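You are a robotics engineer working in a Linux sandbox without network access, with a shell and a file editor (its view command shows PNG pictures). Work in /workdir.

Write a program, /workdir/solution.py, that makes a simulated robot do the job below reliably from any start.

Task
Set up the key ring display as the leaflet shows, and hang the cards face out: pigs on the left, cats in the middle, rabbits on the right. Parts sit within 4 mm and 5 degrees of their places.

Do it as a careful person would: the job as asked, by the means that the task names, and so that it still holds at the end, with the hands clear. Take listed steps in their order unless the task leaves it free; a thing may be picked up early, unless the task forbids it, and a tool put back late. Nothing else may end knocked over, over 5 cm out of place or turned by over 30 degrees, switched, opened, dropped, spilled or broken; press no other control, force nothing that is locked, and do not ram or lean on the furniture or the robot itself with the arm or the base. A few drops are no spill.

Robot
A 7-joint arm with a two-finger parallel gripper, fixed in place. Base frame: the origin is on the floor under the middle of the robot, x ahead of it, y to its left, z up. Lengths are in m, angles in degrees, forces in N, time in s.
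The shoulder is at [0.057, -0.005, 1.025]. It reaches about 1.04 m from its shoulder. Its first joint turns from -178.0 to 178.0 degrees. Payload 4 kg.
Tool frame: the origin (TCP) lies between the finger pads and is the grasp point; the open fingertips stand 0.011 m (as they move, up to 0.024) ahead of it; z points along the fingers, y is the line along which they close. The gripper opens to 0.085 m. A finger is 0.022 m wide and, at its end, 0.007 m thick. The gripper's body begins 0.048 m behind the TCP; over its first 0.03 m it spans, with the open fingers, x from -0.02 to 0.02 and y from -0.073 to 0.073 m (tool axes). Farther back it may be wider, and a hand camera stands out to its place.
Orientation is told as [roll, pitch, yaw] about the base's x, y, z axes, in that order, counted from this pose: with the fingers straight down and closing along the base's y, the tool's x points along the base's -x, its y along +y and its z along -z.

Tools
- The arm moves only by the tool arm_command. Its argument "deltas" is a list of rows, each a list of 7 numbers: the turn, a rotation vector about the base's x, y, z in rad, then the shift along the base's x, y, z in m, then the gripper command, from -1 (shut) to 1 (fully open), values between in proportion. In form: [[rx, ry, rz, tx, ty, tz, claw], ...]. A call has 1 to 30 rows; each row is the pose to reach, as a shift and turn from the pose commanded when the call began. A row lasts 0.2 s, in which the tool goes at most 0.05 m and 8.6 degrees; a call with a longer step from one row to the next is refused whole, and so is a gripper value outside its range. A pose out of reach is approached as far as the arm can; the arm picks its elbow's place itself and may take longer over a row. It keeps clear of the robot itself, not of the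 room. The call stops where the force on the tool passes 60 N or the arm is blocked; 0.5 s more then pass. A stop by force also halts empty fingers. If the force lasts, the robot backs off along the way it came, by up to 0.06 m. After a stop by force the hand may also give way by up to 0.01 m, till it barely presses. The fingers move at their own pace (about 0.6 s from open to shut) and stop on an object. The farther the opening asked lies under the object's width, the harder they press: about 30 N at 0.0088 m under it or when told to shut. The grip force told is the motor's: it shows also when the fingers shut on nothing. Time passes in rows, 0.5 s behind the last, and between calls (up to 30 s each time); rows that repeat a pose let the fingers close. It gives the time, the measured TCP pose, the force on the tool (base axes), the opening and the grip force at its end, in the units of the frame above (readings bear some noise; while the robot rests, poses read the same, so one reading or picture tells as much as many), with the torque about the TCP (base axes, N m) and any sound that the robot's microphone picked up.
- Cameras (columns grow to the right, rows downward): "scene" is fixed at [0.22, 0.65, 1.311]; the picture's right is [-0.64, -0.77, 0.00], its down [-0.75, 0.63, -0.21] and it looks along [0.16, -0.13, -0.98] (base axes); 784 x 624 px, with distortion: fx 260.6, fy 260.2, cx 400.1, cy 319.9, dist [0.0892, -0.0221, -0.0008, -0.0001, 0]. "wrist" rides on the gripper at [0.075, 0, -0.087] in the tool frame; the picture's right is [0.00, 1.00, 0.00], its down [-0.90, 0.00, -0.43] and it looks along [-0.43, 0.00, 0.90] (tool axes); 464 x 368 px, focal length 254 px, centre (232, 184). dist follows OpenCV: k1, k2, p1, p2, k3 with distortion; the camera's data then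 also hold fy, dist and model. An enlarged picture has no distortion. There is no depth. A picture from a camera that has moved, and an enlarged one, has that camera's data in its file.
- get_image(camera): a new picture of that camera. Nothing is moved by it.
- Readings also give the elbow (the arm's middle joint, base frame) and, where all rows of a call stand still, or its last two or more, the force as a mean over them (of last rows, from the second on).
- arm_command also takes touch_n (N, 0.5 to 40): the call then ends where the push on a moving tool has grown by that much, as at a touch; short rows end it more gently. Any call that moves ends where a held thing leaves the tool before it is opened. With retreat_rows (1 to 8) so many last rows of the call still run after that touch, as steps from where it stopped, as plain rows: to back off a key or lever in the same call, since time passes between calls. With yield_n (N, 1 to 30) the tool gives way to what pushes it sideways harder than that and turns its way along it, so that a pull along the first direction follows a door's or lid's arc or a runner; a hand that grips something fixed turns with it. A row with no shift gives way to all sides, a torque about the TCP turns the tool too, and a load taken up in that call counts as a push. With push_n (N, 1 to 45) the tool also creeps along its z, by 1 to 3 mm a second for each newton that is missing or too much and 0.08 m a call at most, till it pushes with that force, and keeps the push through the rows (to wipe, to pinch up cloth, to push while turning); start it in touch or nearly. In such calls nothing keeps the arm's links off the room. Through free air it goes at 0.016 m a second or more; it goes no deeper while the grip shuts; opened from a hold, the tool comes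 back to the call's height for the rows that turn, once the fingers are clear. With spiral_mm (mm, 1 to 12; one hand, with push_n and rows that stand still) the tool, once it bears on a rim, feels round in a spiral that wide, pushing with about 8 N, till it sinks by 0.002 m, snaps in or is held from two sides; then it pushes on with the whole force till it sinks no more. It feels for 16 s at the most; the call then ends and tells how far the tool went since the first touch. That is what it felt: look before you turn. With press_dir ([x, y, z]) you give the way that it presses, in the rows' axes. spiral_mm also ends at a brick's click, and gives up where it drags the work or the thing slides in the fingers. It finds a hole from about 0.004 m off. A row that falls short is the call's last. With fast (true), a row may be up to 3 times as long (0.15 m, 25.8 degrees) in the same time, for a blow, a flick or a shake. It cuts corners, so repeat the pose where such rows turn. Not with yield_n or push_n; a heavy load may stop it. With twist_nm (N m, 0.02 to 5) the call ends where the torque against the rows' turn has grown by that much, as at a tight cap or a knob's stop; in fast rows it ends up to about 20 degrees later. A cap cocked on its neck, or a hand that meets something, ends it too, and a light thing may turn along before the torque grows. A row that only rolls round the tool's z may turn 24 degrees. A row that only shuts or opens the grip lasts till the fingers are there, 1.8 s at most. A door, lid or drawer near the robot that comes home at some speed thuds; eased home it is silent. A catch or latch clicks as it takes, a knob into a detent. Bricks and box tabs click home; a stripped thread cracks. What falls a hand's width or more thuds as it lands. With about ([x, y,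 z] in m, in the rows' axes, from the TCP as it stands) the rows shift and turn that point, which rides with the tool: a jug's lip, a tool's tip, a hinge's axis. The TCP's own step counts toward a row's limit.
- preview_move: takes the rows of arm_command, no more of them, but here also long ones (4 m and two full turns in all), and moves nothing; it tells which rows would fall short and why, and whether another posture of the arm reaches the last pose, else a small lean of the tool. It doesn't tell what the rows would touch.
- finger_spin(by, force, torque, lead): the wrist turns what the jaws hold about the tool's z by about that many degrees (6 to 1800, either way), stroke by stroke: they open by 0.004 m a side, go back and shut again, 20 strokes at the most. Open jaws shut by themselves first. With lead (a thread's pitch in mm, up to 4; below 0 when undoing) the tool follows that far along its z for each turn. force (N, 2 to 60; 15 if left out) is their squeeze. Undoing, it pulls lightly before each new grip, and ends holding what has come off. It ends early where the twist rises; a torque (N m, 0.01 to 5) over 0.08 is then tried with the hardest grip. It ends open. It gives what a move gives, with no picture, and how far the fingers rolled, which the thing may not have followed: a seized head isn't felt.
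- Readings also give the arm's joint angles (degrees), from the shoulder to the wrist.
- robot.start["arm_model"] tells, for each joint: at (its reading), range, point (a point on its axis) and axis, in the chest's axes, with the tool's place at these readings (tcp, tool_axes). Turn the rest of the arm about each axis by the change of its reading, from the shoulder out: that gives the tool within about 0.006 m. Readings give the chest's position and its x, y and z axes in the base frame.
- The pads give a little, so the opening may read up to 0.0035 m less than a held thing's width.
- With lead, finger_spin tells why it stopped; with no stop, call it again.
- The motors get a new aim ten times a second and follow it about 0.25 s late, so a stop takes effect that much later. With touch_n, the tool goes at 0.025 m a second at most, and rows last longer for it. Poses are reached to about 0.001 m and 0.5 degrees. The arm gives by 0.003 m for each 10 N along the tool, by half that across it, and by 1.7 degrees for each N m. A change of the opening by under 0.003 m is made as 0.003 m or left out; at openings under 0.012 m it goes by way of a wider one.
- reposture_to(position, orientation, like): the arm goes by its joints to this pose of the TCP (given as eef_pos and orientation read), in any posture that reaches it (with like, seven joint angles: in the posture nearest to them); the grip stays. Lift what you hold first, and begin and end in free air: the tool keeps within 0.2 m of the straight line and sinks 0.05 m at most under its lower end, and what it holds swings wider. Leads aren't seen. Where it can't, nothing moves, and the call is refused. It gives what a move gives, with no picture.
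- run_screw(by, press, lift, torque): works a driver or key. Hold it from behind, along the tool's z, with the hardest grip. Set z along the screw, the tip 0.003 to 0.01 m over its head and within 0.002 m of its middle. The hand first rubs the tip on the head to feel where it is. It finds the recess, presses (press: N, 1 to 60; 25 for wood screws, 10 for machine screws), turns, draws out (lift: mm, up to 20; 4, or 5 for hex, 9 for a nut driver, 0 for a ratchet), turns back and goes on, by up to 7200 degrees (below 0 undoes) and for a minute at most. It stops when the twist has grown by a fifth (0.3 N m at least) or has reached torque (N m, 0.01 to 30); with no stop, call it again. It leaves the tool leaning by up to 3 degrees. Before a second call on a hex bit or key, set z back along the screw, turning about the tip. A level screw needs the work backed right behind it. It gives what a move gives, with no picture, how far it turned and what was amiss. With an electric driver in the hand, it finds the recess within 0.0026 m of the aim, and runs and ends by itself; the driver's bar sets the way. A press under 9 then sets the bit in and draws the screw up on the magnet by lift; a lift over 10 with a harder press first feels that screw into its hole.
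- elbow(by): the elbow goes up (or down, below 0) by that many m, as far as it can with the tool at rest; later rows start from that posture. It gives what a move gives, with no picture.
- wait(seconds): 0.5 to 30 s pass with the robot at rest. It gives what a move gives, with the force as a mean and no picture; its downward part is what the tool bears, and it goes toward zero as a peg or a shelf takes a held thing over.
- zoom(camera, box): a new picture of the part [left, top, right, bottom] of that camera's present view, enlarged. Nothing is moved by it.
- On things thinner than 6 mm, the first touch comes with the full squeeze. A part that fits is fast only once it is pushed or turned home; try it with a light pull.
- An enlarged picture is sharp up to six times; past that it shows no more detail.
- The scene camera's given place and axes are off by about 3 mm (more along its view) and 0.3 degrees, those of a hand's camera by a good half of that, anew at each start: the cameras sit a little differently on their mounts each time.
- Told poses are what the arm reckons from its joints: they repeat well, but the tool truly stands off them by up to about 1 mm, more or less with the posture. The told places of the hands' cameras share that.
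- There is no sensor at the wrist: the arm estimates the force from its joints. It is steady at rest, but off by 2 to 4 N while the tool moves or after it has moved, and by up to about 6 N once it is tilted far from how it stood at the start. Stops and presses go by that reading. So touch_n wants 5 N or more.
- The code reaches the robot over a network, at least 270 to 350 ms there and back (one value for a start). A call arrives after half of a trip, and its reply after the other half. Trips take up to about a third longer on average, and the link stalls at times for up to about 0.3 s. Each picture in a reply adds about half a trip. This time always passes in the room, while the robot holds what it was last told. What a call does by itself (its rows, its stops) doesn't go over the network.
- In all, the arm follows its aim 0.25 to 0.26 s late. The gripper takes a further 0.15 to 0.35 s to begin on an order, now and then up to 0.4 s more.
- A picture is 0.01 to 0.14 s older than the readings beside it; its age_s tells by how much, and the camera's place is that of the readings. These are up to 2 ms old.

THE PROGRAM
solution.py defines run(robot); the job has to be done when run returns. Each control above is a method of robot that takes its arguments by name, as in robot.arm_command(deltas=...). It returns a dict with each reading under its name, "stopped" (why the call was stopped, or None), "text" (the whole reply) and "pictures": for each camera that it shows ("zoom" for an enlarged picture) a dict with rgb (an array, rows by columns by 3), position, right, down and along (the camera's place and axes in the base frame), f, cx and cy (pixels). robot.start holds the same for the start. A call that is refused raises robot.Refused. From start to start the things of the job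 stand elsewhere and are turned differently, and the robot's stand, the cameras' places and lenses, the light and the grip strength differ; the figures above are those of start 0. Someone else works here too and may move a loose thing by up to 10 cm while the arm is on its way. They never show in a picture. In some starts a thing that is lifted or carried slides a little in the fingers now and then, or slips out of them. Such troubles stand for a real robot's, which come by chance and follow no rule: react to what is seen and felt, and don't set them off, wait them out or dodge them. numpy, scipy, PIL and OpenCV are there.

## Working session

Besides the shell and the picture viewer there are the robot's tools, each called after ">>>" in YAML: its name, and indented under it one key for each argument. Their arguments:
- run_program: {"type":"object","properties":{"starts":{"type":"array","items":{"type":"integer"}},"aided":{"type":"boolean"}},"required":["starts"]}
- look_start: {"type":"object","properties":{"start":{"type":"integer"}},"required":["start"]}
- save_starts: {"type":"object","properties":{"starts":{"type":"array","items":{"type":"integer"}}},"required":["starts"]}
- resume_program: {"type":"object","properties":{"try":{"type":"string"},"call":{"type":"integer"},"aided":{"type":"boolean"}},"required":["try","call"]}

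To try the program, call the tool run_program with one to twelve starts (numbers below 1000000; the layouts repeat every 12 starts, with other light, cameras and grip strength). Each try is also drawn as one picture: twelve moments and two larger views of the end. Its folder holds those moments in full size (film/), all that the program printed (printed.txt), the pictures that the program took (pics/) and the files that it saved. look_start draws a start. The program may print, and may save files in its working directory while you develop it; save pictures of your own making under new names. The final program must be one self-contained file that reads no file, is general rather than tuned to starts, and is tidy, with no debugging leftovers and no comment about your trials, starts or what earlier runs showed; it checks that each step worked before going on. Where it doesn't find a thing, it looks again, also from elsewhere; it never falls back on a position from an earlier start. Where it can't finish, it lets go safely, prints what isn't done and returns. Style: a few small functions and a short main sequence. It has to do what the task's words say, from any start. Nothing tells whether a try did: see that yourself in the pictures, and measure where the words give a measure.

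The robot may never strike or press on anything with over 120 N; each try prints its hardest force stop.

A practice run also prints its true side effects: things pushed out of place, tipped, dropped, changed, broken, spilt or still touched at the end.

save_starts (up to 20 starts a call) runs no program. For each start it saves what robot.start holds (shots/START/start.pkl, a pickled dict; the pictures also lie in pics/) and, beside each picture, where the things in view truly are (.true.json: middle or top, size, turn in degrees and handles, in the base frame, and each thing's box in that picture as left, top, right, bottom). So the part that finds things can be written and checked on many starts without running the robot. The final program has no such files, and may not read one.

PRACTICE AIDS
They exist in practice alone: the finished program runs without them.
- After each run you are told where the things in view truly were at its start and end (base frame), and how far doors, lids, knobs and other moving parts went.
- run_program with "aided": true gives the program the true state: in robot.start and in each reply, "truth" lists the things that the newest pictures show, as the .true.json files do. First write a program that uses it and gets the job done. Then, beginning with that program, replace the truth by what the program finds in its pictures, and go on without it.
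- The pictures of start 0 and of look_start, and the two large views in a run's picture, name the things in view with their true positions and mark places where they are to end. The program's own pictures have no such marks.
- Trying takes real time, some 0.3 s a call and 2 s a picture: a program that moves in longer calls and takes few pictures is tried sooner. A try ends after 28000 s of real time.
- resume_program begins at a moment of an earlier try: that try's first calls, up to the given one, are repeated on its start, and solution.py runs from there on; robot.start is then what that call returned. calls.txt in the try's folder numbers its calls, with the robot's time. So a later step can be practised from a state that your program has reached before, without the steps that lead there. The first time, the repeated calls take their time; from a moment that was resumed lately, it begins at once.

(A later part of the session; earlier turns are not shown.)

```bash
cd /workdir && cat src/i_plan.py
```

```text
# ---------------------------------------------------------------- places

@dataclass(eq=False)
class Place:
    """A pose for a part: the way out of it, how deep the part is in, the mouths (holder, point) it goes into, how it
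    sags once let go, and how far it may drop. As drawn, it is told in the axes of its base, and a holder is the place
    of an earlier part."""
    kind: Kind
    pose: np.ndarray
    out: np.ndarray = field(default_factory=Z.copy)
    depth: float = 0.0
    mouths: list = field(default_factory=list)
    base: Kind = PLINTH
    drawn: "Place" = None
    risk: float = 0.0
    sag: np.ndarray = field(default_factory=EYE.copy)
    drop: float = 0.0

    @property
    def rest(self):
        return self.pose @ self.sag

    def points(self):
        return np.array([origin(holder.pose @ shift(point)) for holder, point in self.mouths])

    def way(self, *gaps):
        """Poses of the part when it is out of the mouth by these gaps."""
        return shift((self.depth + np.array(gaps))[:, None] * self.out) @ self.pose

    def turned_like(self, T):
        """Of the poses that are the same as this one, the nearest to T."""
        poses = self.pose @ self.kind.same
        return poses[apart(poses, T)[1].argmin()]

    def has(self, thing, roughly=False):
        distance, angle = (8 * MM, 15) if roughly or self.kind in CARDS else (5 * MM, 9)
        off, askew = apart(self.rest @ self.kind.same, thing.pose)
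        return thing.kind is self.kind and ((off < distance) & (askew < angle + 7.5 * (len(self.kind.same) > 1))).any()


def sagging(out=0.0, aside=0.0):
    """How a peg lies in its hole: the lower the more mm it is out, and so many degrees aside."""
    return at(y=-0.4, z=-13) @ turn(X, 6 + 1.35 * out + (out / 3.6) ** 7) @ turn(Y, aside) @ at(z=13 + out)


def leaflet_steps():
    """The parts' places on the plinth in the leaflet's order; a mouth names the step that set its holder."""
    steps = [Place(PLINTH, EYE)]
    posts = [Place(POST, at(s * 110, 12.5, 102) @ turn(Z, 90 + 90 * s), Z, 24 * MM, [(steps[0], (s * 110, 12.5, 15))])
             for s in (-1, 1)]
    grooves = [(post, (s * 103, 12.5, 213)) for s, post in zip((-1, 1), posts)]
    panels = [Place(PANEL, at(0, 12.5, foot + 42), Z, (213 - foot) * MM, grooves) for foot in (15, 99)]
    steps += [*posts, *panels, Place(HEADER, at(0, 12.5, 209), Z, 30 * MM, grooves)]
    steps += [Place(FINIAL, at(s * 114.5, 12.5, 225.8), Z, 8.2 * MM, [(post, (s * 114.5, 12.5, 213))])
              for s, post in zip((-1, 1), posts)]
    for panel, height in zip(panels, (85, 169)):
        holes = at(np.array(COLUMNS), 5, height) @ turn(X, 78)
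        pegs = [Place(PEG, hole @ at(z=13), hole[:3, 2], 12 * MM, [(panel, origin(hole) / MM)], sag=sagging()) for hole in holes]
        tips = [peg.rest @ at(z=25) @ turn(X, -4.7) for peg in pegs]
        steps += pegs + [Place(kind, shift(origin(tip @ at(z=-21))) @ turn(X, 3) @ at(z=-26.3), tip[:3, 2], 22.8 * MM,
                               [(peg, origin(tip) / MM)], sag=at(z=-1)) for kind, peg, tip in zip(CARDS, pegs, tips)]
    return steps


def slots(kind):
    """The places for a kind of part in its holder. A board that fills its slot's length is hard to get back in."""
    holder, poses, depth = SLOTS[kind]
    top = origin(holder.shape.boxes[0])[2] * 2
    return [Place(kind, T, Z, depth * MM, [(Place(holder, EYE), (origin(T) * [1, 1, 0] + top * Z) / MM)], holder,
                  risk=3 if holder is RACK and T[2, 2] > 0.9 else 0.3) for T in poses]


SPOTS = products(at(x=np.arange(-400, 401, 25)), at(y=np.arange(-130, 131, 26)))
STEPS = leaflet_steps()
FIRST_CARDS = [step for step in STEPS if step.kind in CARDS][:len(CARDS)]
STORES = [place for kind in SLOTS for place in slots(kind)]


def located(bench, drawn):
    """A drawn place as its base now stands, moved to where its mouths have been seen."""
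    base = level(bench.one(drawn.base).pose)
    place = replace(drawn, pose=base @ drawn.pose, out=base[:3, :3] @ drawn.out, mouths=[], drawn=drawn)
    holders = [bench.placed.get(earlier) if earlier.mouths else bench.one(earlier.kind) for earlier, _ in drawn.mouths]
    if holders and None not in holders:
        points = np.array([point for _, point in drawn.mouths]) * MM
        place.mouths = [(holder, origin(inv(earlier.rest) @ shift(point)))
                        for holder, (earlier, _), point in zip(holders, drawn.mouths, points)]
        seen, points = place.points(), apply(base, points)
        twist = turn(Z, heading(seen[-1] - seen[0]) - heading(points[-1] - points[0]))
        place.pose = shift(seen.mean(0)) @ twist @ shift(-points.mean(0)) @ place.pose
    return place


def places_for(bench, kind, drawn):
    return [located(bench, place) for place in drawn if place.kind is kind and bench.all(place.base)]


def place_of(bench, thing):
    """Where a thing is, and how it comes out of there."""
    for place in places_for(bench, thing.kind, STEPS[1:] + STORES):
        sunk = (origin(thing.pose) - origin(place.pose)) @ place.out
        if -0.01 < sunk < place.depth and any(Place(thing.kind, shift(sunk * place.out) @ place.pose @ T).has(thing, True)
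                                              for T in thing.kind.alike):
            upright = thing.pose[:3, :3] @ np.round(place.out @ thing.pose[:3, :3])
            return replace(place, pose=thing.pose, out=upright if place.out[2] > 0.9 else place.out, depth=place.depth - sunk)
    lifts = np.arange(25) * 0.01
    clear = clearance(shift(lifts[:, None] * Z)[:, None] @ thing.boxes, bench.boxes(thing)) > -3 * MM
    return Place(thing.kind, thing.pose, depth=lifts[clear.argmax()])


def topples(kind, T):
    """Whether a thing that is let go on the board at this pose falls over: a card that leans back sinks onto its back."""
    return kind in CARDS and -0.9 < T[2, 1] < -0.2


def landing(kind, T, share=1.0):
    """Where a thing that is let go on the board comes to lie, or is after that share of its way there."""
    if not topples(kind, T):
        return T
    foot = T @ at(z=-38 * np.sign(T[2, 2]))
    return nudged(foot, share * step_between(foot, facing(np.cross(Z, T[:3, 0]), T[:3, 0], origin(foot)))) @ inv(foot) @ T


def rests(bench, thing, shunned=NO_BOXES):
    """Free places where a thing can be put down for a while: in its holder, or on the board."""
    shunned = np.concatenate([shunned, [shift(origin(tool)) @ box(40, 40, (-100, 0)) for tool in bench.failures[-2:]] or NO_BOXES])
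    kind, others = thing.kind, np.concatenate([bench.boxes(thing), shunned])
    places = [place for place in places_for(bench, kind, STORES * (kind not in CARDS))
              if clearance(place.pose @ kind.shape.boxes[None],
                           np.concatenate([bench.boxes(thing, place.mouths[0][0]), shunned]))[0] > 4 * MM]
    spots = bench.frame @ SPOTS
    for (lie, risk), yaw in itertools.product(RESTING[kind], range(0, 360, 90)):
        lie = shift(-Z * lowest(kind.shape, lie)) @ turn(Z, yaw) @ lie
        bodies = (spots @ landing(kind, lie))[:, None] @ kind.shape.boxes
        on_board = within(bench.frame @ box(870, 320, 2000), apply(bodies[:, 0], CORNERS)).all(1)
        room = clearance(bodies, others, 0.06) * on_board
        worth = room + (room > 0.012) - 0.1 * np.abs(norm((origin(spots) - SHOULDER)[:, :2], axis=1) - 0.5)
        worth += 0.3 * np.minimum(origin(SPOTS)[:, 1] + 0.08, 0)
        places += [Place(kind, spots[k] @ lie, risk=risk) for k in [worth.argmax()] if room[k] > 0.012]
    return places


# ---------------------------------------------------------------- grips

PLAY = 7 * MM
REGRIP = 1.0


@dataclass(eq=False)
class Grip:
    """A tool pose in a part's axes, the part's width between the fingers, and how poor a hold that is."""
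    pose: np.ndarray
    width: float
    flaw: float


def grips(kind, width, closing, pinches, bite, flaw=0.0, lever=0.0, step=15, past=None):
    """Grips across a part from all round the closing axis, with the fingertips bite mm past each pinch point, or
    with their leading corner past mm behind the part's xz plane. A pinch far off the middle is poorer by lever."""
    across = facing(np.roll(closing, 1), np.roll(closing, 2)) @ HALF_TURNS[[0] if len(kind.same) > 1 else [0, 3]]
    found = []
    for pinch, way in itertools.product(pinches, products(turn(closing, np.arange(0.0, 360, step)), across)):
        T = at(*pinch) @ way @ shift(Z * (bite * MM - fingertip(width * MM)))
        if past is not None:
            T = at(y=np.sign(way[1, 2] + 1e-6) * (past - 11 * abs(way[1, 0]))) @ T
        found.append(T)
    room = clearance(np.array(found)[:, None] @ hand_boxes(width * MM)[4:], kind.shape.boxes)
    return [Grip(T, width * MM, flaw + lever * norm(origin(T @ shift(Z * 0.012)))) for T, free in zip(found, room) if free > 0]


def along(axis, values, base=(0, 0, 0)):
    return [np.array(base) + axis * value for value in values]


def card_grips(kind):
    return (grips(kind, 46, X, along(Z, (-22, -8, 6, 20)), 0, 0.8, 5, past=1.4)
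            + grips(kind, 46, X, along(Z, (-22, -8, 6, 20)), 0, 0.3, 5, past=4.5)
            + grips(kind, 46, X, along(Z, (-20, -5, 10, 22)), 0, 0.0, 5, past=8)
            + grips(kind, 76, Z, along(X, (-8, 8)), 0, 2.0, past=1.4) + grips(kind, 76, Z, along(X, (-8, 8)), 0, 1.5, past=5)
            + grips(kind, 2.3, Y, along(X, (-12, 0, 12), 28 * Z), 4, 1.0, step=30))


GRIPS = {
    POST: (grips(POST, 30, Y, along(Z, (-90, -45, 0, 25, 50, 75, 95)), 8, 0, 12)
           + grips(POST, 30, X, along(Z, (-90, 0, 50, 95)), 8, 1, 12)),
    PANEL: (grips(PANEL, 15, Y, along(X, range(-60, 61, 15), 28 * Z), 6, 0, 12, step=10)
            + grips(PANEL, 15, Y, itertools.product((-84, 84), [0], (-22, 22)), 6, 1.5, 12)
            + grips(PANEL, 84, Z, along(X, range(-60, 61, 30)), 0, 4, 12, past=5)),
    HEADER: (grips(HEADER, 15, Y, [(x, 0, z) for x in range(-75, 76, 25) for z in (-12, 12)], 6, 0, 12)
             + grips(HEADER, 52, Z, along(X, range(-90, 91, 30)), 0, 0.5, 12, past=6)
             + grips(HEADER, 52, Z, along(X, range(-60, 61, 30)), 0, 1.5, 12, past=2.5)),
    FINIAL: (grips(FINIAL, 21.2, Y, [(0, 0, 0)], 6) + grips(FINIAL, 21.2, Y, [(0, 0, 3)], 6.5, 0.4)
             + grips(FINIAL, 21.2, Y, along(Z, (-3, -6)), 5, 2) + grips(FINIAL, 35.2, Z, along(X, (-5, 0, 5), -3.4 * Z), 7, 4, step=360)),
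    PEG: (grips(PEG, 8, Y, along(Z, [17]), 1) + grips(PEG, 8, Y, along(Z, (0, 13)), 4, 3)
          + grips(PEG, 50, Z, along(X, (-8, 0, 8)), 3.5, 6, step=360)),
    **{kind: card_grips(kind) for kind in CARDS}}
# How a part may be put down on the board, and how risky that is.
RESTING = {POST: [(turn(Y, -90), 0), (EYE, 0.3)], FINIAL: [(FINIAL.lies[1], 1.5)], PEG: [(FRONT, 1.5)],
           PANEL: [(EYE, 1)], HEADER: [(EYE, 0.3), (turn(Y, 90), 1), (turn(Y, -90), 1)],
           **{kind: list(zip(turn(X, np.array([104, -90, -18, -162])), (0.5, 0, 0.3, 0.5))) for kind in CARDS}}


@dataclass
class Handling:
    """How many mm under its width a thing is gripped and past its seat it is pressed, by how many mm the empty hand
    draws back and the thing is lifted out, and how far a look may correct its pose in the fingers (degrees about, and
    mm along: the way across the line of sight, the fingers' closing line, and the line of sight) as long as so large
    a share of its outline is borne out."""
    squeeze: float = 9
    press: float = 3
    back: float = 70
    lift: float = 40
    doubt: tuple = (0.3, 0.4, 0.3, 1, 0.4, 1)
    share: float = 0.78


HANDLING = {PLINTH: Handling(), POST: Handling(), PANEL: Handling(), HEADER: Handling(),
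            FINIAL: Handling(6, 2.5, doubt=(0.1, 0.05, 0.1, 0.8, 0.3, 0.15), share=0.59),
            PEG: Handling(doubt=(0.3, 0.4, 0.3, 0.8, 0.3, 0.15)),
            **{kind: Handling(5, 0.3, 45, 26, (3, 0.4, 3, 1, 0.4, 1), 0.85) for kind in CARDS}}


def hand_way(place, tools):
    """For tool poses at a place: those with the empty hand drawn back, and those with the part lifted out."""
    handling = HANDLING[place.kind]
    back = tools[:, None] @ at(z=-handling.back * np.array([0, 0.2, 0.5, 1]))
    return back, place.way(0.01, handling.lift * MM) @ inv(place.pose) @ tools[:, None]


@dataclass
class Options:
    """For each grip, its tool poses at a place; for each of those, the arm's postures and their costs (inf: not possible)."""
    tools: np.ndarray
    joints: np.ndarray
    costs: np.ndarray

    def best(self, near=None, with_rests=False):
        """For each grip the least cost, and its tool pose and posture. Swinging from the postures near costs too, but
        less than a regrip where there are rests, lest a thing be put back for ever to spare the swing."""
        swings = 0 if near is None else swing(self.joints, np.reshape(near, (-1, 1, 1, 7)))
        costs = self.costs + (0.9 * REGRIP * np.tanh(swings / REGRIP) if with_rests else swings)
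        pick = np.arange(len(costs)), *np.unravel_index(costs.reshape(len(costs), -1).argmin(1), costs.shape[1:])
        return costs[pick], self.tools[pick[:2]], self.joints[pick]


def hand_costs(bench, thing, place, tools, widths, placing):
    """How near the hand comes to other things with these tool poses at a place, as a cost (inf: it doesn't fit)."""
    sunk = min(clearance(place.pose @ place.kind.shape.boxes[None], bench.ground())[0], 0) - place.drop
    ground, others = np.concatenate([shift(Z * sunk) @ bench.ground(), bench.frame @ WALLS, STAND]), bench.boxes(thing)
    fall = landing(place.kind, place.pose, np.linspace([0], [1], 7)) if placing and topples(place.kind, place.pose) else NO_BOXES
    around, cost = np.concatenate([others, products(fall, place.kind.shape.boxes)]), np.zeros(len(tools))
    for width in np.unique(widths):
        these = np.flatnonzero(widths == width)
        back, lifted = hand_way(place, tools[these])
        for poses, opening, boxes, least in ((back[:, :1], width, ground, -1.2 * MM), (back, width + PLAY, around, 0.8 * MM),
                                             (lifted, width, others, 2 * MM), (back[:, :1], width + PLAY, ground, -1.2 * MM)):
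            left = np.isfinite(cost[these])
            bodies = poses[left][:, :, None] @ hand_boxes(opening)
            room = clearance(bodies.reshape(-1, poses.shape[1] * bodies.shape[2], 4, 4), boxes, 6 * MM)
            cost[these[left]] += np.where(room < least, np.inf, (6 * MM - room) * (80 if boxes is ground else 150))
    return cost


def blocked(bench, thing, place):
    """Whether a loose thing lies in the way to a place in the display."""
    bodies = products(place.way(0.01, -place.depth / 2, -place.depth), place.kind.shape.boxes)
    return place.drawn in STEPS and clearance(bodies[None], bench.boxes(thing, *bench.placed.values()))[0] < MM


def options(bench, camera, thing, place, choices, placing):
    """The ways of using each grip at a place. At the end of the reach a board may be taken with a lean of the
    hand, which it follows as the fingers close."""
    leans = np.array([0.0, -8, 8] if place.kind in (PANEL, HEADER) and not placing else [0.0])
    tools = products(place.pose, place.kind.same)[None, :, None] @ np.array([grip.pose for grip in choices])[:, None, None]
    tools = (tools @ at(z=10) @ turn(X, leans) @ at(z=-10)).reshape(-1, 4, 4)
    widths, cost = np.repeat([[grip.width, grip.flaw / 2] for grip in choices], len(tools) // len(choices), 0).T
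    cost += np.resize((10 if place.mouths else 2) * (leans != 0), len(cost))
    possible = (norm(origin(tools @ shift(-HAND * Z)) - SHOULDER, axis=1) < 0.731) & (tools[:, 2, 2] < 0.1)
    these = np.flatnonzero(possible & (not placing or not blocked(bench, thing, place)))
    cost[these] += hand_costs(bench, thing, place, tools[these], widths[these], placing)
    these = these[np.isfinite(cost[these])]
    for failure in bench.failures * bool(len(these)):
        distance, angle = apart(tools[these], failure)
        cost[these] += 1.5 * (distance < 0.015) * (angle < 18)
    joints, strain = np.zeros((len(tools), 2 * len(SWIVELS), 7)), np.full((len(tools), 2 * len(SWIVELS)), np.inf)
    if len(these):
        ends = np.concatenate([way[:, [-1, 0]] for way in hand_way(place, tools[these])], 1)
        joints[these], strain[these] = efforts(ends, bench.obstacles(thing))
    if placing and place.mouths:
        screens = bench.boxes(thing, part="screens")
        for k in np.flatnonzero(np.isfinite(strain).any(1)):
            cost[k] += blindness(camera, place, tools[k], widths[k], screens)
    return Options(*(table.reshape(len(choices), -1, *table.shape[1:]) for table in (tools, joints, cost[:, None] + strain)))


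def blindness(camera, place, tool, width, screens):
    """How poorly the camera will see the mouths of a place, and the end of the part that goes in."""
    mouths = place.points()
    lifted = place.way(0.015)[0] @ inv(place.pose) @ tool
    eye, ends = origin(lifted @ camera.lens), mouths + 0.015 * place.out
    slant = np.degrees(np.arccos(unit(eye - mouths) @ place.out))
    outside = (np.abs(camera.pixels(lifted, mouths) - camera.size / 2) > camera.size / 2 - 15).any(1)
    covered = hidden(eye, ends, lifted @ hand_screens(width)) | hidden(eye, mouths + 2 * MM * place.out, screens)
    return (2 * outside + covered + 0.04 * np.maximum(np.abs(slant - 45) - 15, 0)).mean()


def stages(bench, camera, thing, goals, between):
    """The cost of going on from each place (the goals first); and for each grip that of going on with it, the
    arm's posture at the next place, and whether that is a goal."""
    def best_at(place):
        return options(bench, camera, thing, place, GRIPS[thing.kind], True).best()[::2]

    arriving, postures = map(np.array, zip(*[best_at(place) for place in goals + between]))
    leaving = np.array([best_at(Place(thing.kind, landing(thing.kind, place.pose)))[0] if topples(thing.kind, place.pose) else costs
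                        for place, costs in zip(goals + between, arriving)])
    risks = np.array([place.risk for place in goals + between])
    further = risks + np.repeat([0, np.inf], [len(goals), len(between)])
    for _ in range(3):
        onward = (arriving + further[:, None]).min(0)
        further[len(goals):] = (risks + REGRIP + (leaving + onward).min(1))[len(goals):]
    onward = arriving + further[:, None]
    best = onward.argmin(0)
    return further, onward.min(0), postures[best, np.arange(len(best))], best < len(goals)
```

```bash
cd /workdir && cat src/f_vision.py
```

```text
# ---------------------------------------------------------------- seeing

# Ranges of hue (degrees), saturation and lightness, on log scales in which the bench top is the reference; of how much
# darker a thin thing is than what lies beside it; of the hue without the red that shade adds to it; and of the
# saturation with what glare takes from it.
ANY = (-999, 999)
COLOURS = {
    "pink": [(-18, 45), (0.17, 2), ANY], "yellow": [(-110, -68), ANY, (-1.2, 2), ANY, ANY, (0.42, 3)],
    "blue": [(115, 170), (0.17, 2), ANY], "green": [(-185, -135), (0.15, 2), ANY],
    "white": [ANY, (-1, 0.15), (-0.25, 2)], "grey": [ANY, (-1, 0.24), (-1.2, 2)], "dark": [ANY, ANY, (-5, -0.45)],
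    "red wood": [(-99, -25), (0.17, 0.7), ANY, ANY, (-52, 0)], "pale wood": [(-100, -56), (0.1, 0.45), (0.24, 2)],
    "dark wood": [(-62, 0), (0.15, 2), (-5, -0.2), (0.17, 9)], "lit dark wood": [(-48, 5), (0.08, 2), (-5, -0.1), (0.17, 9)]}
FROM_ABOVE = {"dark wood": "lit dark wood"}    # what tells the top of such a thing from a shadow
SOFTNESS = (3, 0.04, 0.1, 0.1, 3, 0.04)
PLAIN_WOODS = ("red wood", "pale wood")
WHITE_FROM_BENCH = np.array([-0.19, 0.28, 0], np.float32)


def tones(rgb):
    """Red and blue against green, and lightness, on log scales."""
    logs = np.log(cv2.GaussianBlur(np.float32(rgb), (0, 0), 0.8) + 6)
    return cv2.transform(logs, np.float32([[1, -1, 0], [0, -1, 1], [0.5, 0.5, 0]]))


class View:
    """A picture without distortion, its camera, what is known to stand in it, and maps of its edges and colours."""

    def __init__(self, rgb, camera, f, centre, white, hand=NO_BOXES):
        self.rgb, self.camera, self.f, self.centre = cv2.GaussianBlur(np.float32(rgb), (0, 0), 0.7), camera, f, centre
        self.eye, self.size = origin(camera), np.array(rgb.shape[1::-1])
        red, blue, light = cv2.split(tones(rgb) - white)
        darker = cv2.morphologyEx(light, cv2.MORPH_BLACKHAT, np.ones((int(0.04 * f) * 2 + 1,) * 2))
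        hue, saturation = np.degrees(np.arctan2(blue, red)), np.hypot(red, blue)
        glare = np.clip((self.rgb[..., 1] - 244) / 8, 0, 1)
        self.features = hue, saturation, light, darker, hue + 10 * np.clip(light, -0.35, 0.2), saturation * (1 + 0.6 * glare)
        self.maps = {}
        self.depth = np.pad(np.full(self.size[::-1] - 8, np.inf, np.float32), 4)
        self.screen(hand, afresh=False)
        self.past_hand = self.depth.copy()

    def pixels(self, points):
        local = (points - self.eye) @ self.camera[:3, :3]
        return local[..., :2] / np.maximum(local[..., 2:], 0.02) * self.f + self.centre

    def rays(self, pixels):
        return np.append((pixels - self.centre) / self.f, np.ones((len(pixels), 1)), 1) @ self.camera[:3, :3].T

    def screen(self, boxes, afresh=True):
        """Take what lies behind these boxes as out of sight."""
        if afresh:
            self.depth = self.past_hand.copy()
        for body, corners in zip(boxes, self.pixels(apply(boxes, CORNERS))):
            (left, top), (right, bottom) = np.clip([corners.min(0), corners.max(0) + 1], 0, self.size).astype(int)
            part = self.depth[top:bottom, left:right]
            rays = self.rays(np.mgrid[top:bottom, left:right][::-1].reshape(2, -1).T)
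            np.minimum(part, entering(self.eye, rays, body[None]).reshape(part.shape) + 2 * MM, part)

    def spend(self, colour, boxes, left=-0.2):
        """Take this colour within the outlines of these boxes as accounted for, but for what is left."""
        spent = np.zeros(self.depth.shape, np.uint8)
        for corners in self.pixels(apply(boxes, CORNERS)):
            cv2.fillConvexPoly(spent, cv2.convexHull(np.int32(corners.round())), 1)
        np.minimum(self.map(colour), left, out=self.map(colour), where=cv2.dilate(spent, np.ones((5, 5))) > 0)
        self.maps = {key: found for key, found in self.maps.items() if key[0] != colour or not key[1]}

    def edge_map(self):
        """Edge strength from 0 to 1, as a complex number at twice the angle across the edge."""
        light = cv2.blur(self.rgb.mean(2), (7, 7))[..., None] + 40
        gx, gy = (cv2.Sobel(self.rgb, -1, *order, scale=0.125) / light for order in ((1, 0), (0, 1)))
        doubled = ((gx + 1j * gy) ** 2).sum(2)
        return doubled / (np.abs(doubled) + 0.05 ** 2)

    def colour_map(self, colour):
        """From 1, where the colour is, down to -0.6."""
        inside = [np.minimum(feature - low, high - feature) / soft
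                  for feature, (low, high), soft in zip(self.features, COLOURS[colour], SOFTNESS)]
        return np.clip(np.min(inside, 0), -0.6, 1)

    def map(self, name, blur=0):
        if (name, blur) not in self.maps and blur:
            sharp = self.map(name)
            planes = sharp.view(np.float32).reshape(*sharp.shape, -1)
            self.maps[name, blur] = cv2.GaussianBlur(planes, (0, 0), blur).view(sharp.dtype).reshape(sharp.shape)
        elif (name, blur) not in self.maps:
            self.maps[name, blur] = self.edge_map() if name == "edges" else self.colour_map(name)
        return self.maps[name, blur]

    def project(self, poses, points):
        """For the same points at many poses: pixels as complex numbers, their indices, and which are in sight."""
        cameras = np.float32((inv(self.camera) @ poses)[:, :3].transpose(1, 0, 2).reshape(-1, 4))
        x, y, z = (cameras @ np.float32(np.append(points, np.ones((len(points), 1)), 1).T)).reshape(3, len(poses), -1)
        scale = np.float32(self.f) / np.maximum(z, 0.02)
        u, v = x * scale + np.float32(self.centre[0]), y * scale + np.float32(self.centre[1])
        column, row = (np.clip(w + 0.5, 0, int(size) - 1).astype(np.intp) for w, size in zip((u, v), self.size))
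        index = row * self.size[0] + column
        return u + 1j * v, index, (z > 0) & (z < self.depth.take(index))

    def sees(self, shape, T, points):
        """Which of these points of a shape at T are in sight."""
        return self.project(T[None], points)[2][0] & ~hidden(self.eye, apply(T, points), T @ shape.screens)


def showing(shape, eyes):
    """Which edges face each of these eyes, which are given in the shape's own axes."""
    left, right = (eyes @ shape.edges[:, k].T > (shape.edges[:, 0] * shape.edges[:, k]).sum(1) for k in (2, 3))
    return np.where(shape.rounded, left != right, left | right)


def telling(shape, poses):
    """Which spots show their colour at each pose: plain wood looks like the bench, except where it faces up."""
    return (poses[:, 2, :3] @ unit(shape.spots[:, 1]).T > 0.6) | ~np.isin(shape.colours, PLAIN_WOODS)


def match(shape, poses, views, vague):
    """How well colours and edges of the shape agree with the views at each pose, for poses vague by so many m."""
    score = np.zeros(len(poses))
    area, radius = norm(shape.spots[:, 1], axis=1).sum(), norm(shape.edges[:, 0], axis=1).max()
    outline = norm(shape.edges[:, 1], axis=1) @ np.where(shape.rounded, 0.12, 1)
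    for view in views:
        local = apply(inv(view.camera), origin(poses))
        bounds = np.stack([-view.centre, view.size - view.centre]) / view.f * local[:, None, 2:]
        near = (np.abs(local[:, :2] - bounds.mean(1)) < np.ptp(bounds, axis=1) / 2 + 1.3 * radius).all(1)
        if not near.any():
            continue
        T = poses[near]
        eyes = ((view.eye - origin(T))[:, None] @ T[:, :3, :3])[:, 0]
        distance = norm(eyes, axis=1)
        blur = 2 ** int(np.clip(np.round(np.log2(vague * view.f / np.median(distance))), 0, 4))
        _, index, seen = view.project(T, shape.spots[:, 0])
        seen = (seen & telling(shape, T)) * np.maximum(eyes @ shape.spots[:, 1].T - np.prod(shape.spots, 1).sum(1), 0)
        for colour in sorted(set(shape.colours)):
            these = shape.colours == colour
            found = (view.map(colour.lstrip("-"), blur // 2).take(index[:, these]) * seen[:, these]).sum(1)
            score[near] += found / distance / area * (-3 if colour[0] == "-" else 3)
        shown = showing(shape, eyes)
        rows = np.flatnonzero(shown.any(0))
        middles, index, seen = view.project(T, shape.edges[rows, 0])
        along = view.project(T, shape.edges[rows, 0] + shape.edges[rows, 1] / 10)[0] - middles
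        found = -(view.map("edges", blur).take(index) * along.conj() ** 2).real / (np.abs(along) + 1e-6)
        score[near] += (found * (seen & shown[:, rows])).sum(1) * distance / view.f * 25 * blur ** 0.6 / outline
    return score


def climb(shape, starts, views, spread, axes=np.eye(3), rounds=8, crowd=56):
    """From each start, the best matching pose within about spread (a step), by the cross-entropy method."""
    best, root = np.zeros((len(starts), 1, 6)), np.tile(np.eye(6), (len(starts), 1, 1))
    middle = best
    for vague in np.geomspace(max(spread[3:].max() / 2, 0.7 * MM), 0.5 * MM, rounds):
        steps = np.concatenate([best, middle + rng.normal(size=(len(starts), crowd, 6)) @ root], 1)
        poses = nudged(starts[:, None], steps * spread, axes)
        score = match(shape, poses.reshape(-1, 4, 4), views, vague).reshape(len(starts), -1) - 0.004 * (steps ** 2).sum(2)
        elite = np.take_along_axis(steps, np.argsort(-score)[:, :crowd // 7, None], 1)
        away, best, middle = elite - middle, elite[:, :1], elite.mean(1, keepdims=True)
        scatter = 0.75 * np.swapaxes(away, 1, 2) @ away / away.shape[1] + 0.2 * np.swapaxes(root, 1, 2) @ root
        root = np.swapaxes(np.linalg.cholesky(scatter), 1, 2)
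    return nudged(starts, best[:, 0] * spread, axes), score.max(1)


def edge_misses(shape, T, view, reach):
    """For the edges in sight: middles, directions across them in the picture, how far off the picture's nearest
    edge within reach (m) is, in pixels and in reaches, how strong that edge is, and their lengths in pixels."""
    shown = showing(shape, apply(inv(T), view.eye[None]))[0] & view.sees(shape, T, shape.edges[:, 0])
    middles, extents = apply(T, shape.edges[shown, 0]), shape.edges[shown, 1] @ T[:3, :3].T
    pixels = view.pixels(middles)
    along = (view.pixels(middles + extents / 10) - pixels) * 10
    across, reach = unit(along[:, ::-1] * [1, -1]), max(reach * view.f / norm(view.eye - origin(T)), 1.2)
    if not shown.any():
        return middles, across, *np.zeros((4, 0))
    offsets = np.arange(-np.ceil(1.5 * reach) - 1, np.ceil(1.5 * reach) + 1.1, 0.5)
    grid = np.float32(pixels[:, None] + across[:, None] * offsets[:, None])
    profile = sum(cv2.remap(view.rgb, grid + np.float32(k * unit(along)[:, None]), None, cv2.INTER_LINEAR,
                            borderMode=cv2.BORDER_REPLICATE) for k in (-1.5, 0, 1.5)) / 3
    slope = norm(profile[:, 2:] - profile[:, :-2], axis=2)
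    strength = 1 - 1 / (1 + (slope / (profile[:, 1:-1].mean(2) + 40) / 0.03) ** 2)
    before, here, after = slope[:, :-2], slope[:, 1:-1], slope[:, 2:]
    peaks = (here >= before) * (here > after) * strength[:, 1:-1]
    pick = np.arange(len(peaks)), (peaks * here ** 0.5 * np.exp(-(offsets[2:-2] / reach) ** 2)).argmax(1)
    fine = 0.25 * (after - before)[pick] / np.maximum((2 * here - before - after)[pick], 1e-6)
    off = offsets[2:-2][pick[1]] + np.clip(fine, -0.5, 0.5)
    return middles, across, off, off / reach, peaks[pick], norm(along, axis=1)


def refine(shape, T, prior, views, spread, axes=np.eye(3)):
    """T moved onto the edges in the views, and held near prior as far as spread says. Each 10 mm of edge is
    trusted to half a pixel and 0.12 mm."""
    for reach in np.array([1.5, 1, 0.7, 0.5, 0.4, 0.4]) * MM:
        from_prior = (step_between(prior, T).reshape(2, 3) @ axes).ravel()
        rows, misses = [np.diag(1 / spread)], [-from_prior / spread]
        for view in views:
            middles, across, off, share, strength, length = edge_misses(shape, T, view, reach)
            moved = apply(nudged(T, np.eye(6) * 1e-5, axes) @ inv(T), middles)
            slopes = ((view.pixels(moved) - view.pixels(middles)) * across).sum(2).T / 1e-5
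            per_mm = view.f * MM / norm(middles - view.eye, axis=1)
            weight = np.sqrt(strength * length / per_mm / 10 / (1 + (share / 0.4) ** 2)) / np.hypot(0.5, 0.12 * per_mm)
            rows.append(slopes * weight[:, None])
            misses.append(off * weight)
        T = nudged(T, np.linalg.lstsq(np.concatenate(rows), np.concatenate(misses), rcond=None)[0], axes)
    return T


def agreement(kind, T, views):
    """The shares of the edges and of the colour in sight that the views bear out, and how much is in sight."""
    shape, edges, colours = kind.shape, np.array([0, 1e-6]), np.array([0, 1e-10])
    middles, areas = np.swapaxes(shape.spots[(shape.colours == kind.colour) & telling(shape, T[None])[0]], 0, 1)
    for view in views:
        _, _, _, share, strength, length = edge_misses(shape, T, view, 0.6 * MM)
        edges += length @ (strength * np.exp(-share ** 2)), length.sum()
        seen = np.maximum((unit(apply(inv(T), view.eye[None]) - middles) * areas).sum(1), 0) * view.sees(shape, T, middles)
        colours += seen @ (view.map(kind.colour).take(view.project(T[None], middles)[1][0]) > 0), seen.sum()
    return np.array([edges[0] / edges[1], colours[0] / colours[1], colours[1] / (norm(areas, axis=1).sum() + 1e-8)])


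def darkness(view, poses, outline, outward):
    """For each pose: how much darker the view is just within an outline (in mm) than just outside it."""
    inside, outside = (view.features[2].take(view.project(poses, (outline + s * outward) * MM)[1]) for s in (-0.7, 0.7))
    return np.minimum(outside - inside, 0.6).mean(1)


def leeway(tilt, yaw, across, up):
    """A spread: degrees about the level axes and the upright one, mm along them."""
    return np.concatenate([np.radians([tilt, tilt, yaw]), np.array([across, across, up]) * MM])


def slack(kind, mm):
    """The spread within which no corner of a thing on the bench moves by much more than so many mm."""
    angle = np.degrees(mm * MM / norm(kind.shape.edges[:, 0], axis=1).max())
    return leeway(angle, 1.5 * angle, mm, mm / 2)


def best_fit(kind, starts, views, spread, axes=np.eye(3), searching=True):
    """The pose near one of the starts that matches the views best, and how far they bear it out."""
    starts = np.reshape(starts, (-1, 4, 4))
    found, score = climb(kind.shape, starts, views, spread, axes) if searching else (starts, np.zeros(len(starts)))
    found = np.array([refine(kind.shape, found[k], starts[k], views, spread, axes) for k in np.argsort(-score)[:4]])
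    best = found[match(kind.shape, found, views, 0.5 * MM).argmax()]
    shares = agreement(kind, best, views)
    FITLOG(kind, starts[0], best, views, shares, (shares > kind.least).all(), axes)
    return best, shares


def slid(kind, T, views):
    """T, or a pose along the length of a long thing that matches clearly better: its long edges fit there as well."""
    sizes = norm(kind.shape.boxes[0, :3, :3], axis=0)
    if sizes.max() < 0.1:
        return T
    slides = np.arange(-50, 51) * 2 * MM
    poses = T @ shift(slides[:, None] * np.eye(3)[sizes.argmax()])
    scores = match(kind.shape, poses, views, MM)
    return T if scores.max() < 1.03 * scores[np.abs(slides) < 5 * MM].max() else poses[scores.argmax()]


def fit(kind, starts, views, spread):
    """The best fit, or None if the views don't show such a thing there."""
    best, shares = best_fit(kind, starts, views, spread)
    if (better := slid(kind, best, views) if kind.lies else best) is not best:
        best, shares = best_fit(kind, better, views, spread)
    return best if (shares > kind.least).all() else None


def track(thing, kind, views, spreads, axes=np.eye(3), enough=0.78):
    """Set a thing's pose by these views: on the nearest edges, or within the first spread, unless a wider one
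    matches clearly better. Gives how far its farthest corner has moved."""
    before, fits = thing.corners, []
    for count, spread in zip((1, 4, 5, 8), (spreads[0], *spreads)):
        starts = nudged(thing.pose, rng.normal(size=(count, 6)) * (spread - spreads[0]) * 0.7, axes)
        found, (edges, colour, _) = best_fit(kind, starts, views, spread, axes, count > 1)
        if edges > min(kind.least[0], 0.42) and colour > kind.least[1] - 0.38:
            fits.append((edges - min(0.4 * (1 - edges), 0.12) * (spread is not spreads[0]), found))
        if fits and max(fits, key=itemgetter(0))[0] > (enough if count > 1 else max(enough, 0.8)):
            break
    if not fits:
        raise Trouble(f"the {kind.shape.name} is not where it was thought to be")
    thing.pose = max(fits, key=itemgetter(0))[1]
    return norm(thing.corners - before, axis=1).max()


def settled(kind, T):
    """T, set exactly upright or flat where that moves no part of a thing of this kind by much."""
    axes = T[:3, 2:3].T if len(kind.same) > 1 else T[:3, :3].T
    up = max(np.concatenate([axes, -axes]), key=lambda axis: axis[2])
    flat = nudged(T, np.append(np.cross(up, Z), np.zeros(3)))
    moved = norm(Thing(kind, flat).corners - Thing(kind, T).corners, axis=1).max()
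    return T if kind in CARDS or moved > 3.5 * MM else flat


def in_sight(thing, views):
    """The thing's kind without what is hidden of it, so that no fit gains by drawing it out of its place."""
    shape = copy.copy(thing.kind.shape)
    edges, spots = (np.any([view.sees(shape, thing.pose, rows[:, 0]) for view in views], 0)
                    for rows in (shape.edges, shape.spots))
    lengths = norm(shape.edges[:, 1], axis=1)
    if lengths @ edges < min(0.2, 0.12 * lengths.sum()):
        raise Hidden(f"the {shape.name} is hidden")
    shape.edges, shape.rounded = shape.edges[edges], shape.rounded[edges]
    if spots.any():
        shape.spots, shape.colours = shape.spots[spots], shape.colours[spots]
    return replace(thing.kind, shape=shape)


def refit(thing, views, mm):
    """Track a thing that stands or lies within about so many mm of where it was."""
    wide, thing.pose = slack(thing.kind, mm), settled(thing.kind, thing.pose)
    steady = thing.kind not in CARDS and np.abs(thing.pose[2, :3]).max() > 0.9999
    close = np.minimum(wide, leeway(0.3, 90, 99, 0.7) if steady else leeway(3, 90, 99, 99))
    return track(thing, in_sight(thing, views), views, [close, *(np.minimum(k * wide, leeway(6, 90, 99, 99)) for k in (2, 4))])
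```

```bash
cd /workdir && cat src/g_bench.py src/l_job.py
```

```text
# ---------------------------------------------------------------- finding things on the bench

WORK_AREA = box(1120, (-215, 380), 2000)
FLUSH, LEANING = 0.7, 12
PEG_RIMS = MM * np.array([[((0, y, 19 * s), (0, y, 32 * s)) for y in (-2, 0, 2)] for s in (-1, 1)]
                         + [[((0, 2 * s, z), (0, 7 * s, z)) for z in (-17, 0, 17)] for s in (-1, 1)])


def lowest(shape, poses):
    """The height of the lowest corner at each pose."""
    return apply(poses[..., None, :, :] @ shape.boxes, CORNERS)[..., 2].min((-1, -2))


def within(region, points):
    return (np.abs(apply(inv(region), points)) < 1).all(-1)


def all_boxes(things, part="boxes"):
    return np.concatenate([NO_BOXES] + [getattr(thing, part) for thing in things])


def best_few(poses, scores, count):
    """The best poses that differ from each other."""
    poses, kept = poses[np.argsort(-scores)], []
    while len(poses) and len(kept) < count:
        kept.append(poses[0])
        distance, angle = apart(poses, poses[0])
        poses = poses[(distance > 0.015) | (angle > 25)]
    return np.array(kept)


def patches(view, colour, least, join, wanted, count=800):
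    """Rays through the patches of a colour, most of them near a patch's middle; gaps of join pixels are closed."""
    mask = cv2.morphologyEx(np.uint8(view.map(colour, 2) > least), cv2.MORPH_CLOSE, np.ones((join, join)))
    _, labels, stats, middles = cv2.connectedComponentsWithStats(mask)
    rows, columns = np.nonzero(labels)
    pixels, labels = np.stack([columns, rows], 1), labels[rows, columns]
    chance = wanted(view.rays(pixels)) / np.sqrt(stats[labels, cv2.CC_STAT_AREA])
    if not chance.any():
        return np.zeros((0, 3))
    drawn = rng.choice(len(pixels), count, p=chance / chance.sum())
    middles = middles[labels[drawn]]
    return view.rays(middles + (pixels[drawn] - middles) * rng.uniform(0, 1, (count, 1)) ** 2)


def tilts(kind):
    """The degrees of tilt with which a kind of thing is looked for, in turn."""
    return [LEANING] * 2 if kind in CARDS else [FLUSH, FLUSH if kind in (LEAFLET, PLINTH, *PACKING) else LEANING]


def account_for(thing, views):
    """Take what a thing hides in these views as out of sight, and its colour as explained; on a holder or the plinth,
    that colour may still be a part's that lies there."""
    own = thing.kind.colour
    for view in views:
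        view.screen(thing.screens, afresh=False)
        for colour in {own, "white" if thing.kind in CARDS else FROM_ABOVE.get(own, own)}:
            view.spend(colour, thing.boxes, 0.08 if thing.kind in (PLINTH, *PACKING) else -0.2)


def standing_out(poses, views):
    """For pegs at these poses: how much darker they are than what lies past their ends and sides, at the least.
    The shadow at the foot of a block looks like a peg in all but this."""
    total, count = np.zeros((2, len(poses), len(PEG_RIMS)))
    for view in views:
        _, index, seen = view.project(poses @ turn(Z, heading(origin(inv(poses) @ view.camera))), PEG_RIMS.reshape(-1, 3))
        light, seen = view.features[2].take(index).reshape(-1, 4, 3, 2), seen.reshape(-1, 4, 3, 2).all(3)
        total += (np.minimum(light[..., 1] - light[..., 0], 0.5) * seen).sum(2)
        count += seen.sum(2)
    return (total / (count + 0.5)).min(1)


class Bench:
    """What is known of the bench: the frame of the kit's board, the things on and around it, the part that each
    finished step has placed, and the tool poses at which something has failed."""

    def __init__(self, frame):
        self.frame, self.things, self.placed, self.failures = frame, [], {}, []

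    def all(self, kind):
        return [thing for thing in self.things if thing.kind is kind]

    def one(self, kind):
        if not self.all(kind):
            raise Trouble(f"the {kind.shape.name} is not to be seen")
        return self.all(kind)[0]

    def boxes(self, *without, part="boxes"):
        return all_boxes([thing for thing in self.things if thing not in without], part)

    def loose(self, kinds):
        return [thing for thing in self.things if thing.kind in kinds and thing not in self.placed.values()]

    def ground(self):
        return self.frame @ [BOARD, TABLE]

    def obstacles(self, *without):
        return np.concatenate([self.ground(), self.frame @ WALLS, self.boxes(*without)])

    def reframe(self):
        """Set the frame of the board by its holders, if they stand as packed."""
        seen, packed = origin(np.array([self.one(kind).pose for kind in PACKING])), origin(np.array(list(PACKING.values())))
        twist = turn(Z, heading(seen[1:].mean(0) - seen[0]) - heading(packed[1:].mean(0) - packed[0]))
        frame = shift(seen.mean(0)) @ twist @ shift(-packed.mean(0))
        if norm(apply(frame, packed) - seen, axis=1).max() < 6 * MM:
            self.frame = frame

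    def display(self):
        """The broad parts of the display so far, and all of them as one thing."""
        broad = {step: part for step, part in self.placed.items() if step.kind in (PLINTH, POST, PANEL, HEADER)}
        shape = joined(*[(step.kind.shape, step.pose) for step in broad])
        return broad.values(), Thing(Kind(shape, "red wood", 1, [EYE], least=(0.45, 0, 0)), level(self.one(PLINTH).pose))

    def stand(self, T):
        """Take the display to stand at this pose, with all its parts in their places."""
        for step, part in self.placed.items():
            part.pose = T @ step.rest

    def homes(self, kind):
        """The poses in which a kind of part is packed."""
        if kind in LAID_OUT:
            return self.frame @ np.reshape(LAID_OUT[kind], (-1, 4, 4))
        holder, poses, _ = SLOTS[kind]
        return self.one(holder).pose @ poses @ (at(y=-3.3) @ turn(X, 6) if kind in CARDS else EYE)

    def floor(self):
        """The boxes that things can lie on."""
        return np.concatenate([self.ground(), all_boxes([thing for thing in self.things if thing.kind in (PLINTH, *PACKING)])])

    def holds(self, points):
        """Which points are on the part of the bench where things may lie."""
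        behind = [within(thing.pose @ box(440, (0, 400), 1000), points) for thing in self.all(LEAFLET)]
        return within(self.frame @ WORK_AREA, points) & ~np.any(behind, 0)

    def floor_points(self):
        """A grid of points just over all on which things may lie."""
        eye = origin(self.frame) + 20 * Z
        ways = origin(self.frame @ products(at(x=np.arange(-550, 551, 22)), at(y=np.arange(-180, 331, 22)))) - eye
        points = eye + ways * entering(eye, ways, self.floor())[:, None] + 5 * MM * Z
        return points[self.holds(points)]

    def bears(self, thing):
        """Whether a thing rests on something, and is not sunk into the bench."""
        over, beside = (clearance(thing.boxes[None], boxes)[0] for boxes in (self.ground(), self.boxes(thing)))
        return over > -6.5 * MM and min(over, beside) < 6.5 * MM

    def credit(self, thing, views):
        """By how much the views, each by itself, bear a thing out better than they must. One that cuts into others
        needs more."""
        cuts = clearance(thing.boxes[None], self.boxes(thing))[0] < -6 * MM
        shares = [best_fit(thing.kind, thing.pose, [view], leeway(1, 1, 1, 1), searching=False)[1][0] for view in views]
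        return np.mean(shares) - (0.75 if cuts else 0.58) - (not self.bears(thing))

    def guesses(self, kind, view, tilt):
        """Poses in which a thing would lie, give or take some degrees of tilt, where the view shows its colour."""
        def reach(rays, height):
            return view.eye + rays * ((height - view.eye[2]) / rays[:, 2])[:, None]

        colour = FROM_ABOVE.get(kind.colour, kind.colour)
        rays = np.concatenate([patches(view, colour, *rule, lambda rays: self.holds(reach(rays, self.frame[2, 3])))
                               for rule in ((0.1, 7), (0.05, 55))])
        tilts = turn(X, rng.standard_t(3, len(rays)) * tilt) @ turn(Y, rng.standard_t(3, len(rays)) * tilt / 2)
        poses = turn(Z, rng.uniform(0, 360, len(rays))) @ tilts @ rng.choice(kind.lies, len(rays))
        heights = view.eye[2] + rays[:, 2] * np.minimum(entering(view.eye, rays, self.floor()), 2)
        lifts = -lowest(kind.shape, poses)
        tops = lifts * (kind in (POST, PANEL))
        poses[:, :3, 3] = reach(rays, heights + lifts + tops) - tops[:, None] * Z
        return poses

    def search(self, kind, views, tilt=FLUSH, hints=NO_BOXES):
        """Look all over the views for one more thing of a kind."""
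        poses = self.homes(kind) if kind is LEAFLET else np.concatenate([self.guesses(kind, view, tilt) for view in views])
        if not len(poses):
            return None

        def bonus(poses):
            return 3 * len(views) * standing_out(poses, views) if kind is PEG else 0

        poses = np.concatenate([hints, best_few(poses, match(kind.shape, poses, views, 4 * MM) + bonus(poses), 10)])
        poses, scores = climb(kind.shape, poses, views, leeway(tilt, 10, 10, 4 + tilt / 4))
        poses = best_few(poses, scores + bonus(poses), max(8 // len(kind.alike), 1) if tilt > FLUSH else 1)
        found = fit(kind, products(poses, kind.alike), views, leeway(tilt / 2, 3, 3, 2))
        if found is None or not within(self.frame @ box(1400, 1000, (-40, 250)), origin(found)):
            return None
        return None if kind is PEG and standing_out(found[None], views)[0] < 0.08 else settled(kind, found)

    def missing(self):
        return [kind for kind in KINDS if len(self.all(kind)) < kind.count]

    def add(self, thing, views):
        self.things.append(thing)
        account_for(thing, views)

    def seek(self, views, kinds=KINDS):
        """Add the missing things that the views show, flush on what bears them or else leaning. Gives those things."""
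        count = len(self.things)
        for kind in kinds:
            for tilt in tilts(kind) * kind.count:
                if kind in self.missing() and (found := self.search(kind, views, tilt)) is not None:
                    self.add(Thing(kind, found, kind in MARKS), views)
        return self.things[count:]

    def find(self, kind, starts, views, spread):
        """Add a thing of this kind at each of the starts where the views show one."""
        for start in starts[np.argsort(-match(kind.shape, starts, views, 2 * MM))]:
            if len(self.all(kind)) < kind.count and agreement(kind, start, views)[1] > 0.5 * kind.least[1]:
                found = fit(kind, [start] * 2, views, spread)
                if found is not None:
                    self.add(Thing(kind, settled(kind, found), kind is HEADER), views)


# ---------------------------------------------------------------- setting the plinth

WALL = 29.3 * MM
WALL_GRIPS = products(at(np.array([-110, 110]), 42.8), facing(-Z, X), HALF_TURNS[::3], shift(-Z * fingertip(WALL)))


def plinth_goal(bench):
    """Between the holders, facing the robot, where the hand gets at the display from the front and from above."""
    return bench.frame @ at(0, origin(inv(bench.frame) @ shift(SHOULDER))[1] / MM + 545, 15)


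def drag_ways(bench, count=600):
    """Ways to slide the plinth to its goal, the best first: four poses each, and the loose things that are in the way."""
    plinth = bench.one(PLINTH)
    start = level(plinth.pose)
    whole = step_between(start, plinth_goal(bench)) * [0, 0, 1, 1, 1, 0]
    knots = whole * np.sort(np.append(rng.uniform(0, 1, (count, 2)), [[0, 1]] * count, 1))[..., None]
    knots[:, 1:3] += rng.normal(size=(count, 2, 6)) * rng.uniform(0, 1, (count, 1, 1)) * [0, 0, 0.5, 0.06, 0.08, 0]
    ways = nudged(start, np.linspace(knots[:, :-1], knots[:, 1:], 20, axis=2).reshape(count, -1, 6))
    bodies, others = ways @ PLINTH.shape.boxes[0], [thing for thing in bench.things if thing is not plinth]
    room = np.array([clearance(bodies, thing.boxes) for thing in others]).T
    hit = room < np.array([min(0.012, clearance(bodies[:1, :1], thing.boxes)[0] - MM) for thing in others])
    cost = np.abs(np.diff(knots, axis=1)).sum(1) @ [0, 0, 0.3, 1, 1, 0] + 8 * (0.03 - np.maximum(room, 0.012)).sum(1)
    cost += hit @ [1 if thing.kind in GRIPS else 100 for thing in others]
    overhang = np.abs(origin(inv(bench.frame) @ ways)[..., 1])
    cost += 100 * (overhang.max(1) > np.maximum(overhang[:, 0] + MM, 0.14))
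    return [(nudged(start, knots[k]), list(itertools.compress(others, hit[k]))) for k in np.argsort(cost) if cost[k] < 100]


def drag_plan(bench):
    """The best way for the plinth that the arm can follow: its poses, the grip, and what has to be cleared away first."""
    for knots, in_the_way in drag_ways(bench):
        way = np.concatenate([knots[:1]] + [straight(A, B, 8 * MM, 3) for A, B in zip(knots, knots[1:])])
        tools = way[None, ::3] @ WALL_GRIPS[:, None]
        room = clearance((tools[:, :, None] @ hand_boxes(WALL + 0.012)).reshape(len(tools), -1, 4, 4),
                         bench.boxes(bench.one(PLINTH), *in_the_way))
        cost = efforts(tools)[1].min(1) + np.where(room > 4 * MM, 30 * (0.03 - room), np.inf)
        if cost.min() < 3:
            return way, WALL_GRIPS[cost.argmin()], in_the_way
    raise Trouble("there is no way for the plinth")


def drag(hands, way, grip):
    """Slide the plinth along a way by the back wall of one of its sockets."""
    arm, eyes, plinth = hands.arm, hands.eyes, hands.bench.one(PLINTH)
    arm.fingers(WALL + 0.012)
    arm.travel(way[0] @ grip @ at(z=-70), eyes.obstacles(), way[::6] @ grip)
    eyes.sight(plinth, [], 3)
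    if apart(plinth.pose, way[0])[0] > 8 * MM:
        return
    tools = level(plinth.pose) @ inv(way[0]) @ way @ grip
    arm.go(tools[0] @ at(z=-25))
    hands.width = WALL + 5 * MM
    if arm.feel(tools[0], -Z, 4 * MM) and hands.grasp(plinth, Grip(grip, WALL, 0)):
        arm.follow(tools[1:], touch_n=20)
    hands.withdraw(PLINTH)
    eyes.inspect(plinth, 8)


def set_plinth(hands):
    """Slide the bare plinth to where the display is to stand."""
    bench = hands.bench
    for _ in range(8):
        distance, angle = apart(level(bench.one(PLINTH).pose), plinth_goal(bench))
        if distance < 0.012 and angle < 4:
            return
        way, grip, in_the_way = drag_plan(bench)
        zone = np.concatenate([way[::4] @ box(310, 145, 60), [way[-1] @ box(340, (-100, 90), 60)]])
        if not in_the_way:
            drag(hands, way, grip)
        elif not (any(hands.park(thing, zone) for thing in in_the_way) or any(map(hands.shove, in_the_way))):
            raise Trouble("the plinth's way can't be cleared")
    raise Trouble("the plinth does not get to its place")


# ---------------------------------------------------------------- the job

def back_off(hands):
    """After a trouble: take the hand into free air, put down what it holds, and forget what has been lost."""
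    arm, bench = hands.arm, hands.bench
    for put_down in (hands.park, hands.set_down, hands.set_down):
        with suppress(Trouble, arm.robot.Refused):
            bench.things = [thing for thing in bench.things if not thing.lost]
            if (outside := arm.clear_of(arm.tool, hands.eyes.obstacles())) is not arm.tool:
                arm.line(outside, 4 * MM, touch_n=15)
            if arm.held:
                put_down(arm.held)


def undone(bench):
    return [step for step in STEPS if step not in bench.placed]


def run(robot):
    hands = Handler(Lookout(Arm(robot)))
    for _ in range(25):
        try:
            hands.eyes.look_over()
            if not hands.firm_pegs() and not undone(hands.bench):
                print("The display is set up.")
                return
            if len(hands.bench.placed) == 1:
                set_plinth(hands)
            for step in undone(hands.bench):
                hands.carry_out(step)
                hands.firm_pegs()
        except (Trouble, robot.Refused) as trouble:
            print("Trouble:", trouble)
            back_off(hands)
    print("Not done:", ", ".join(step.kind.shape.name for step in undone(hands.bench)))
```

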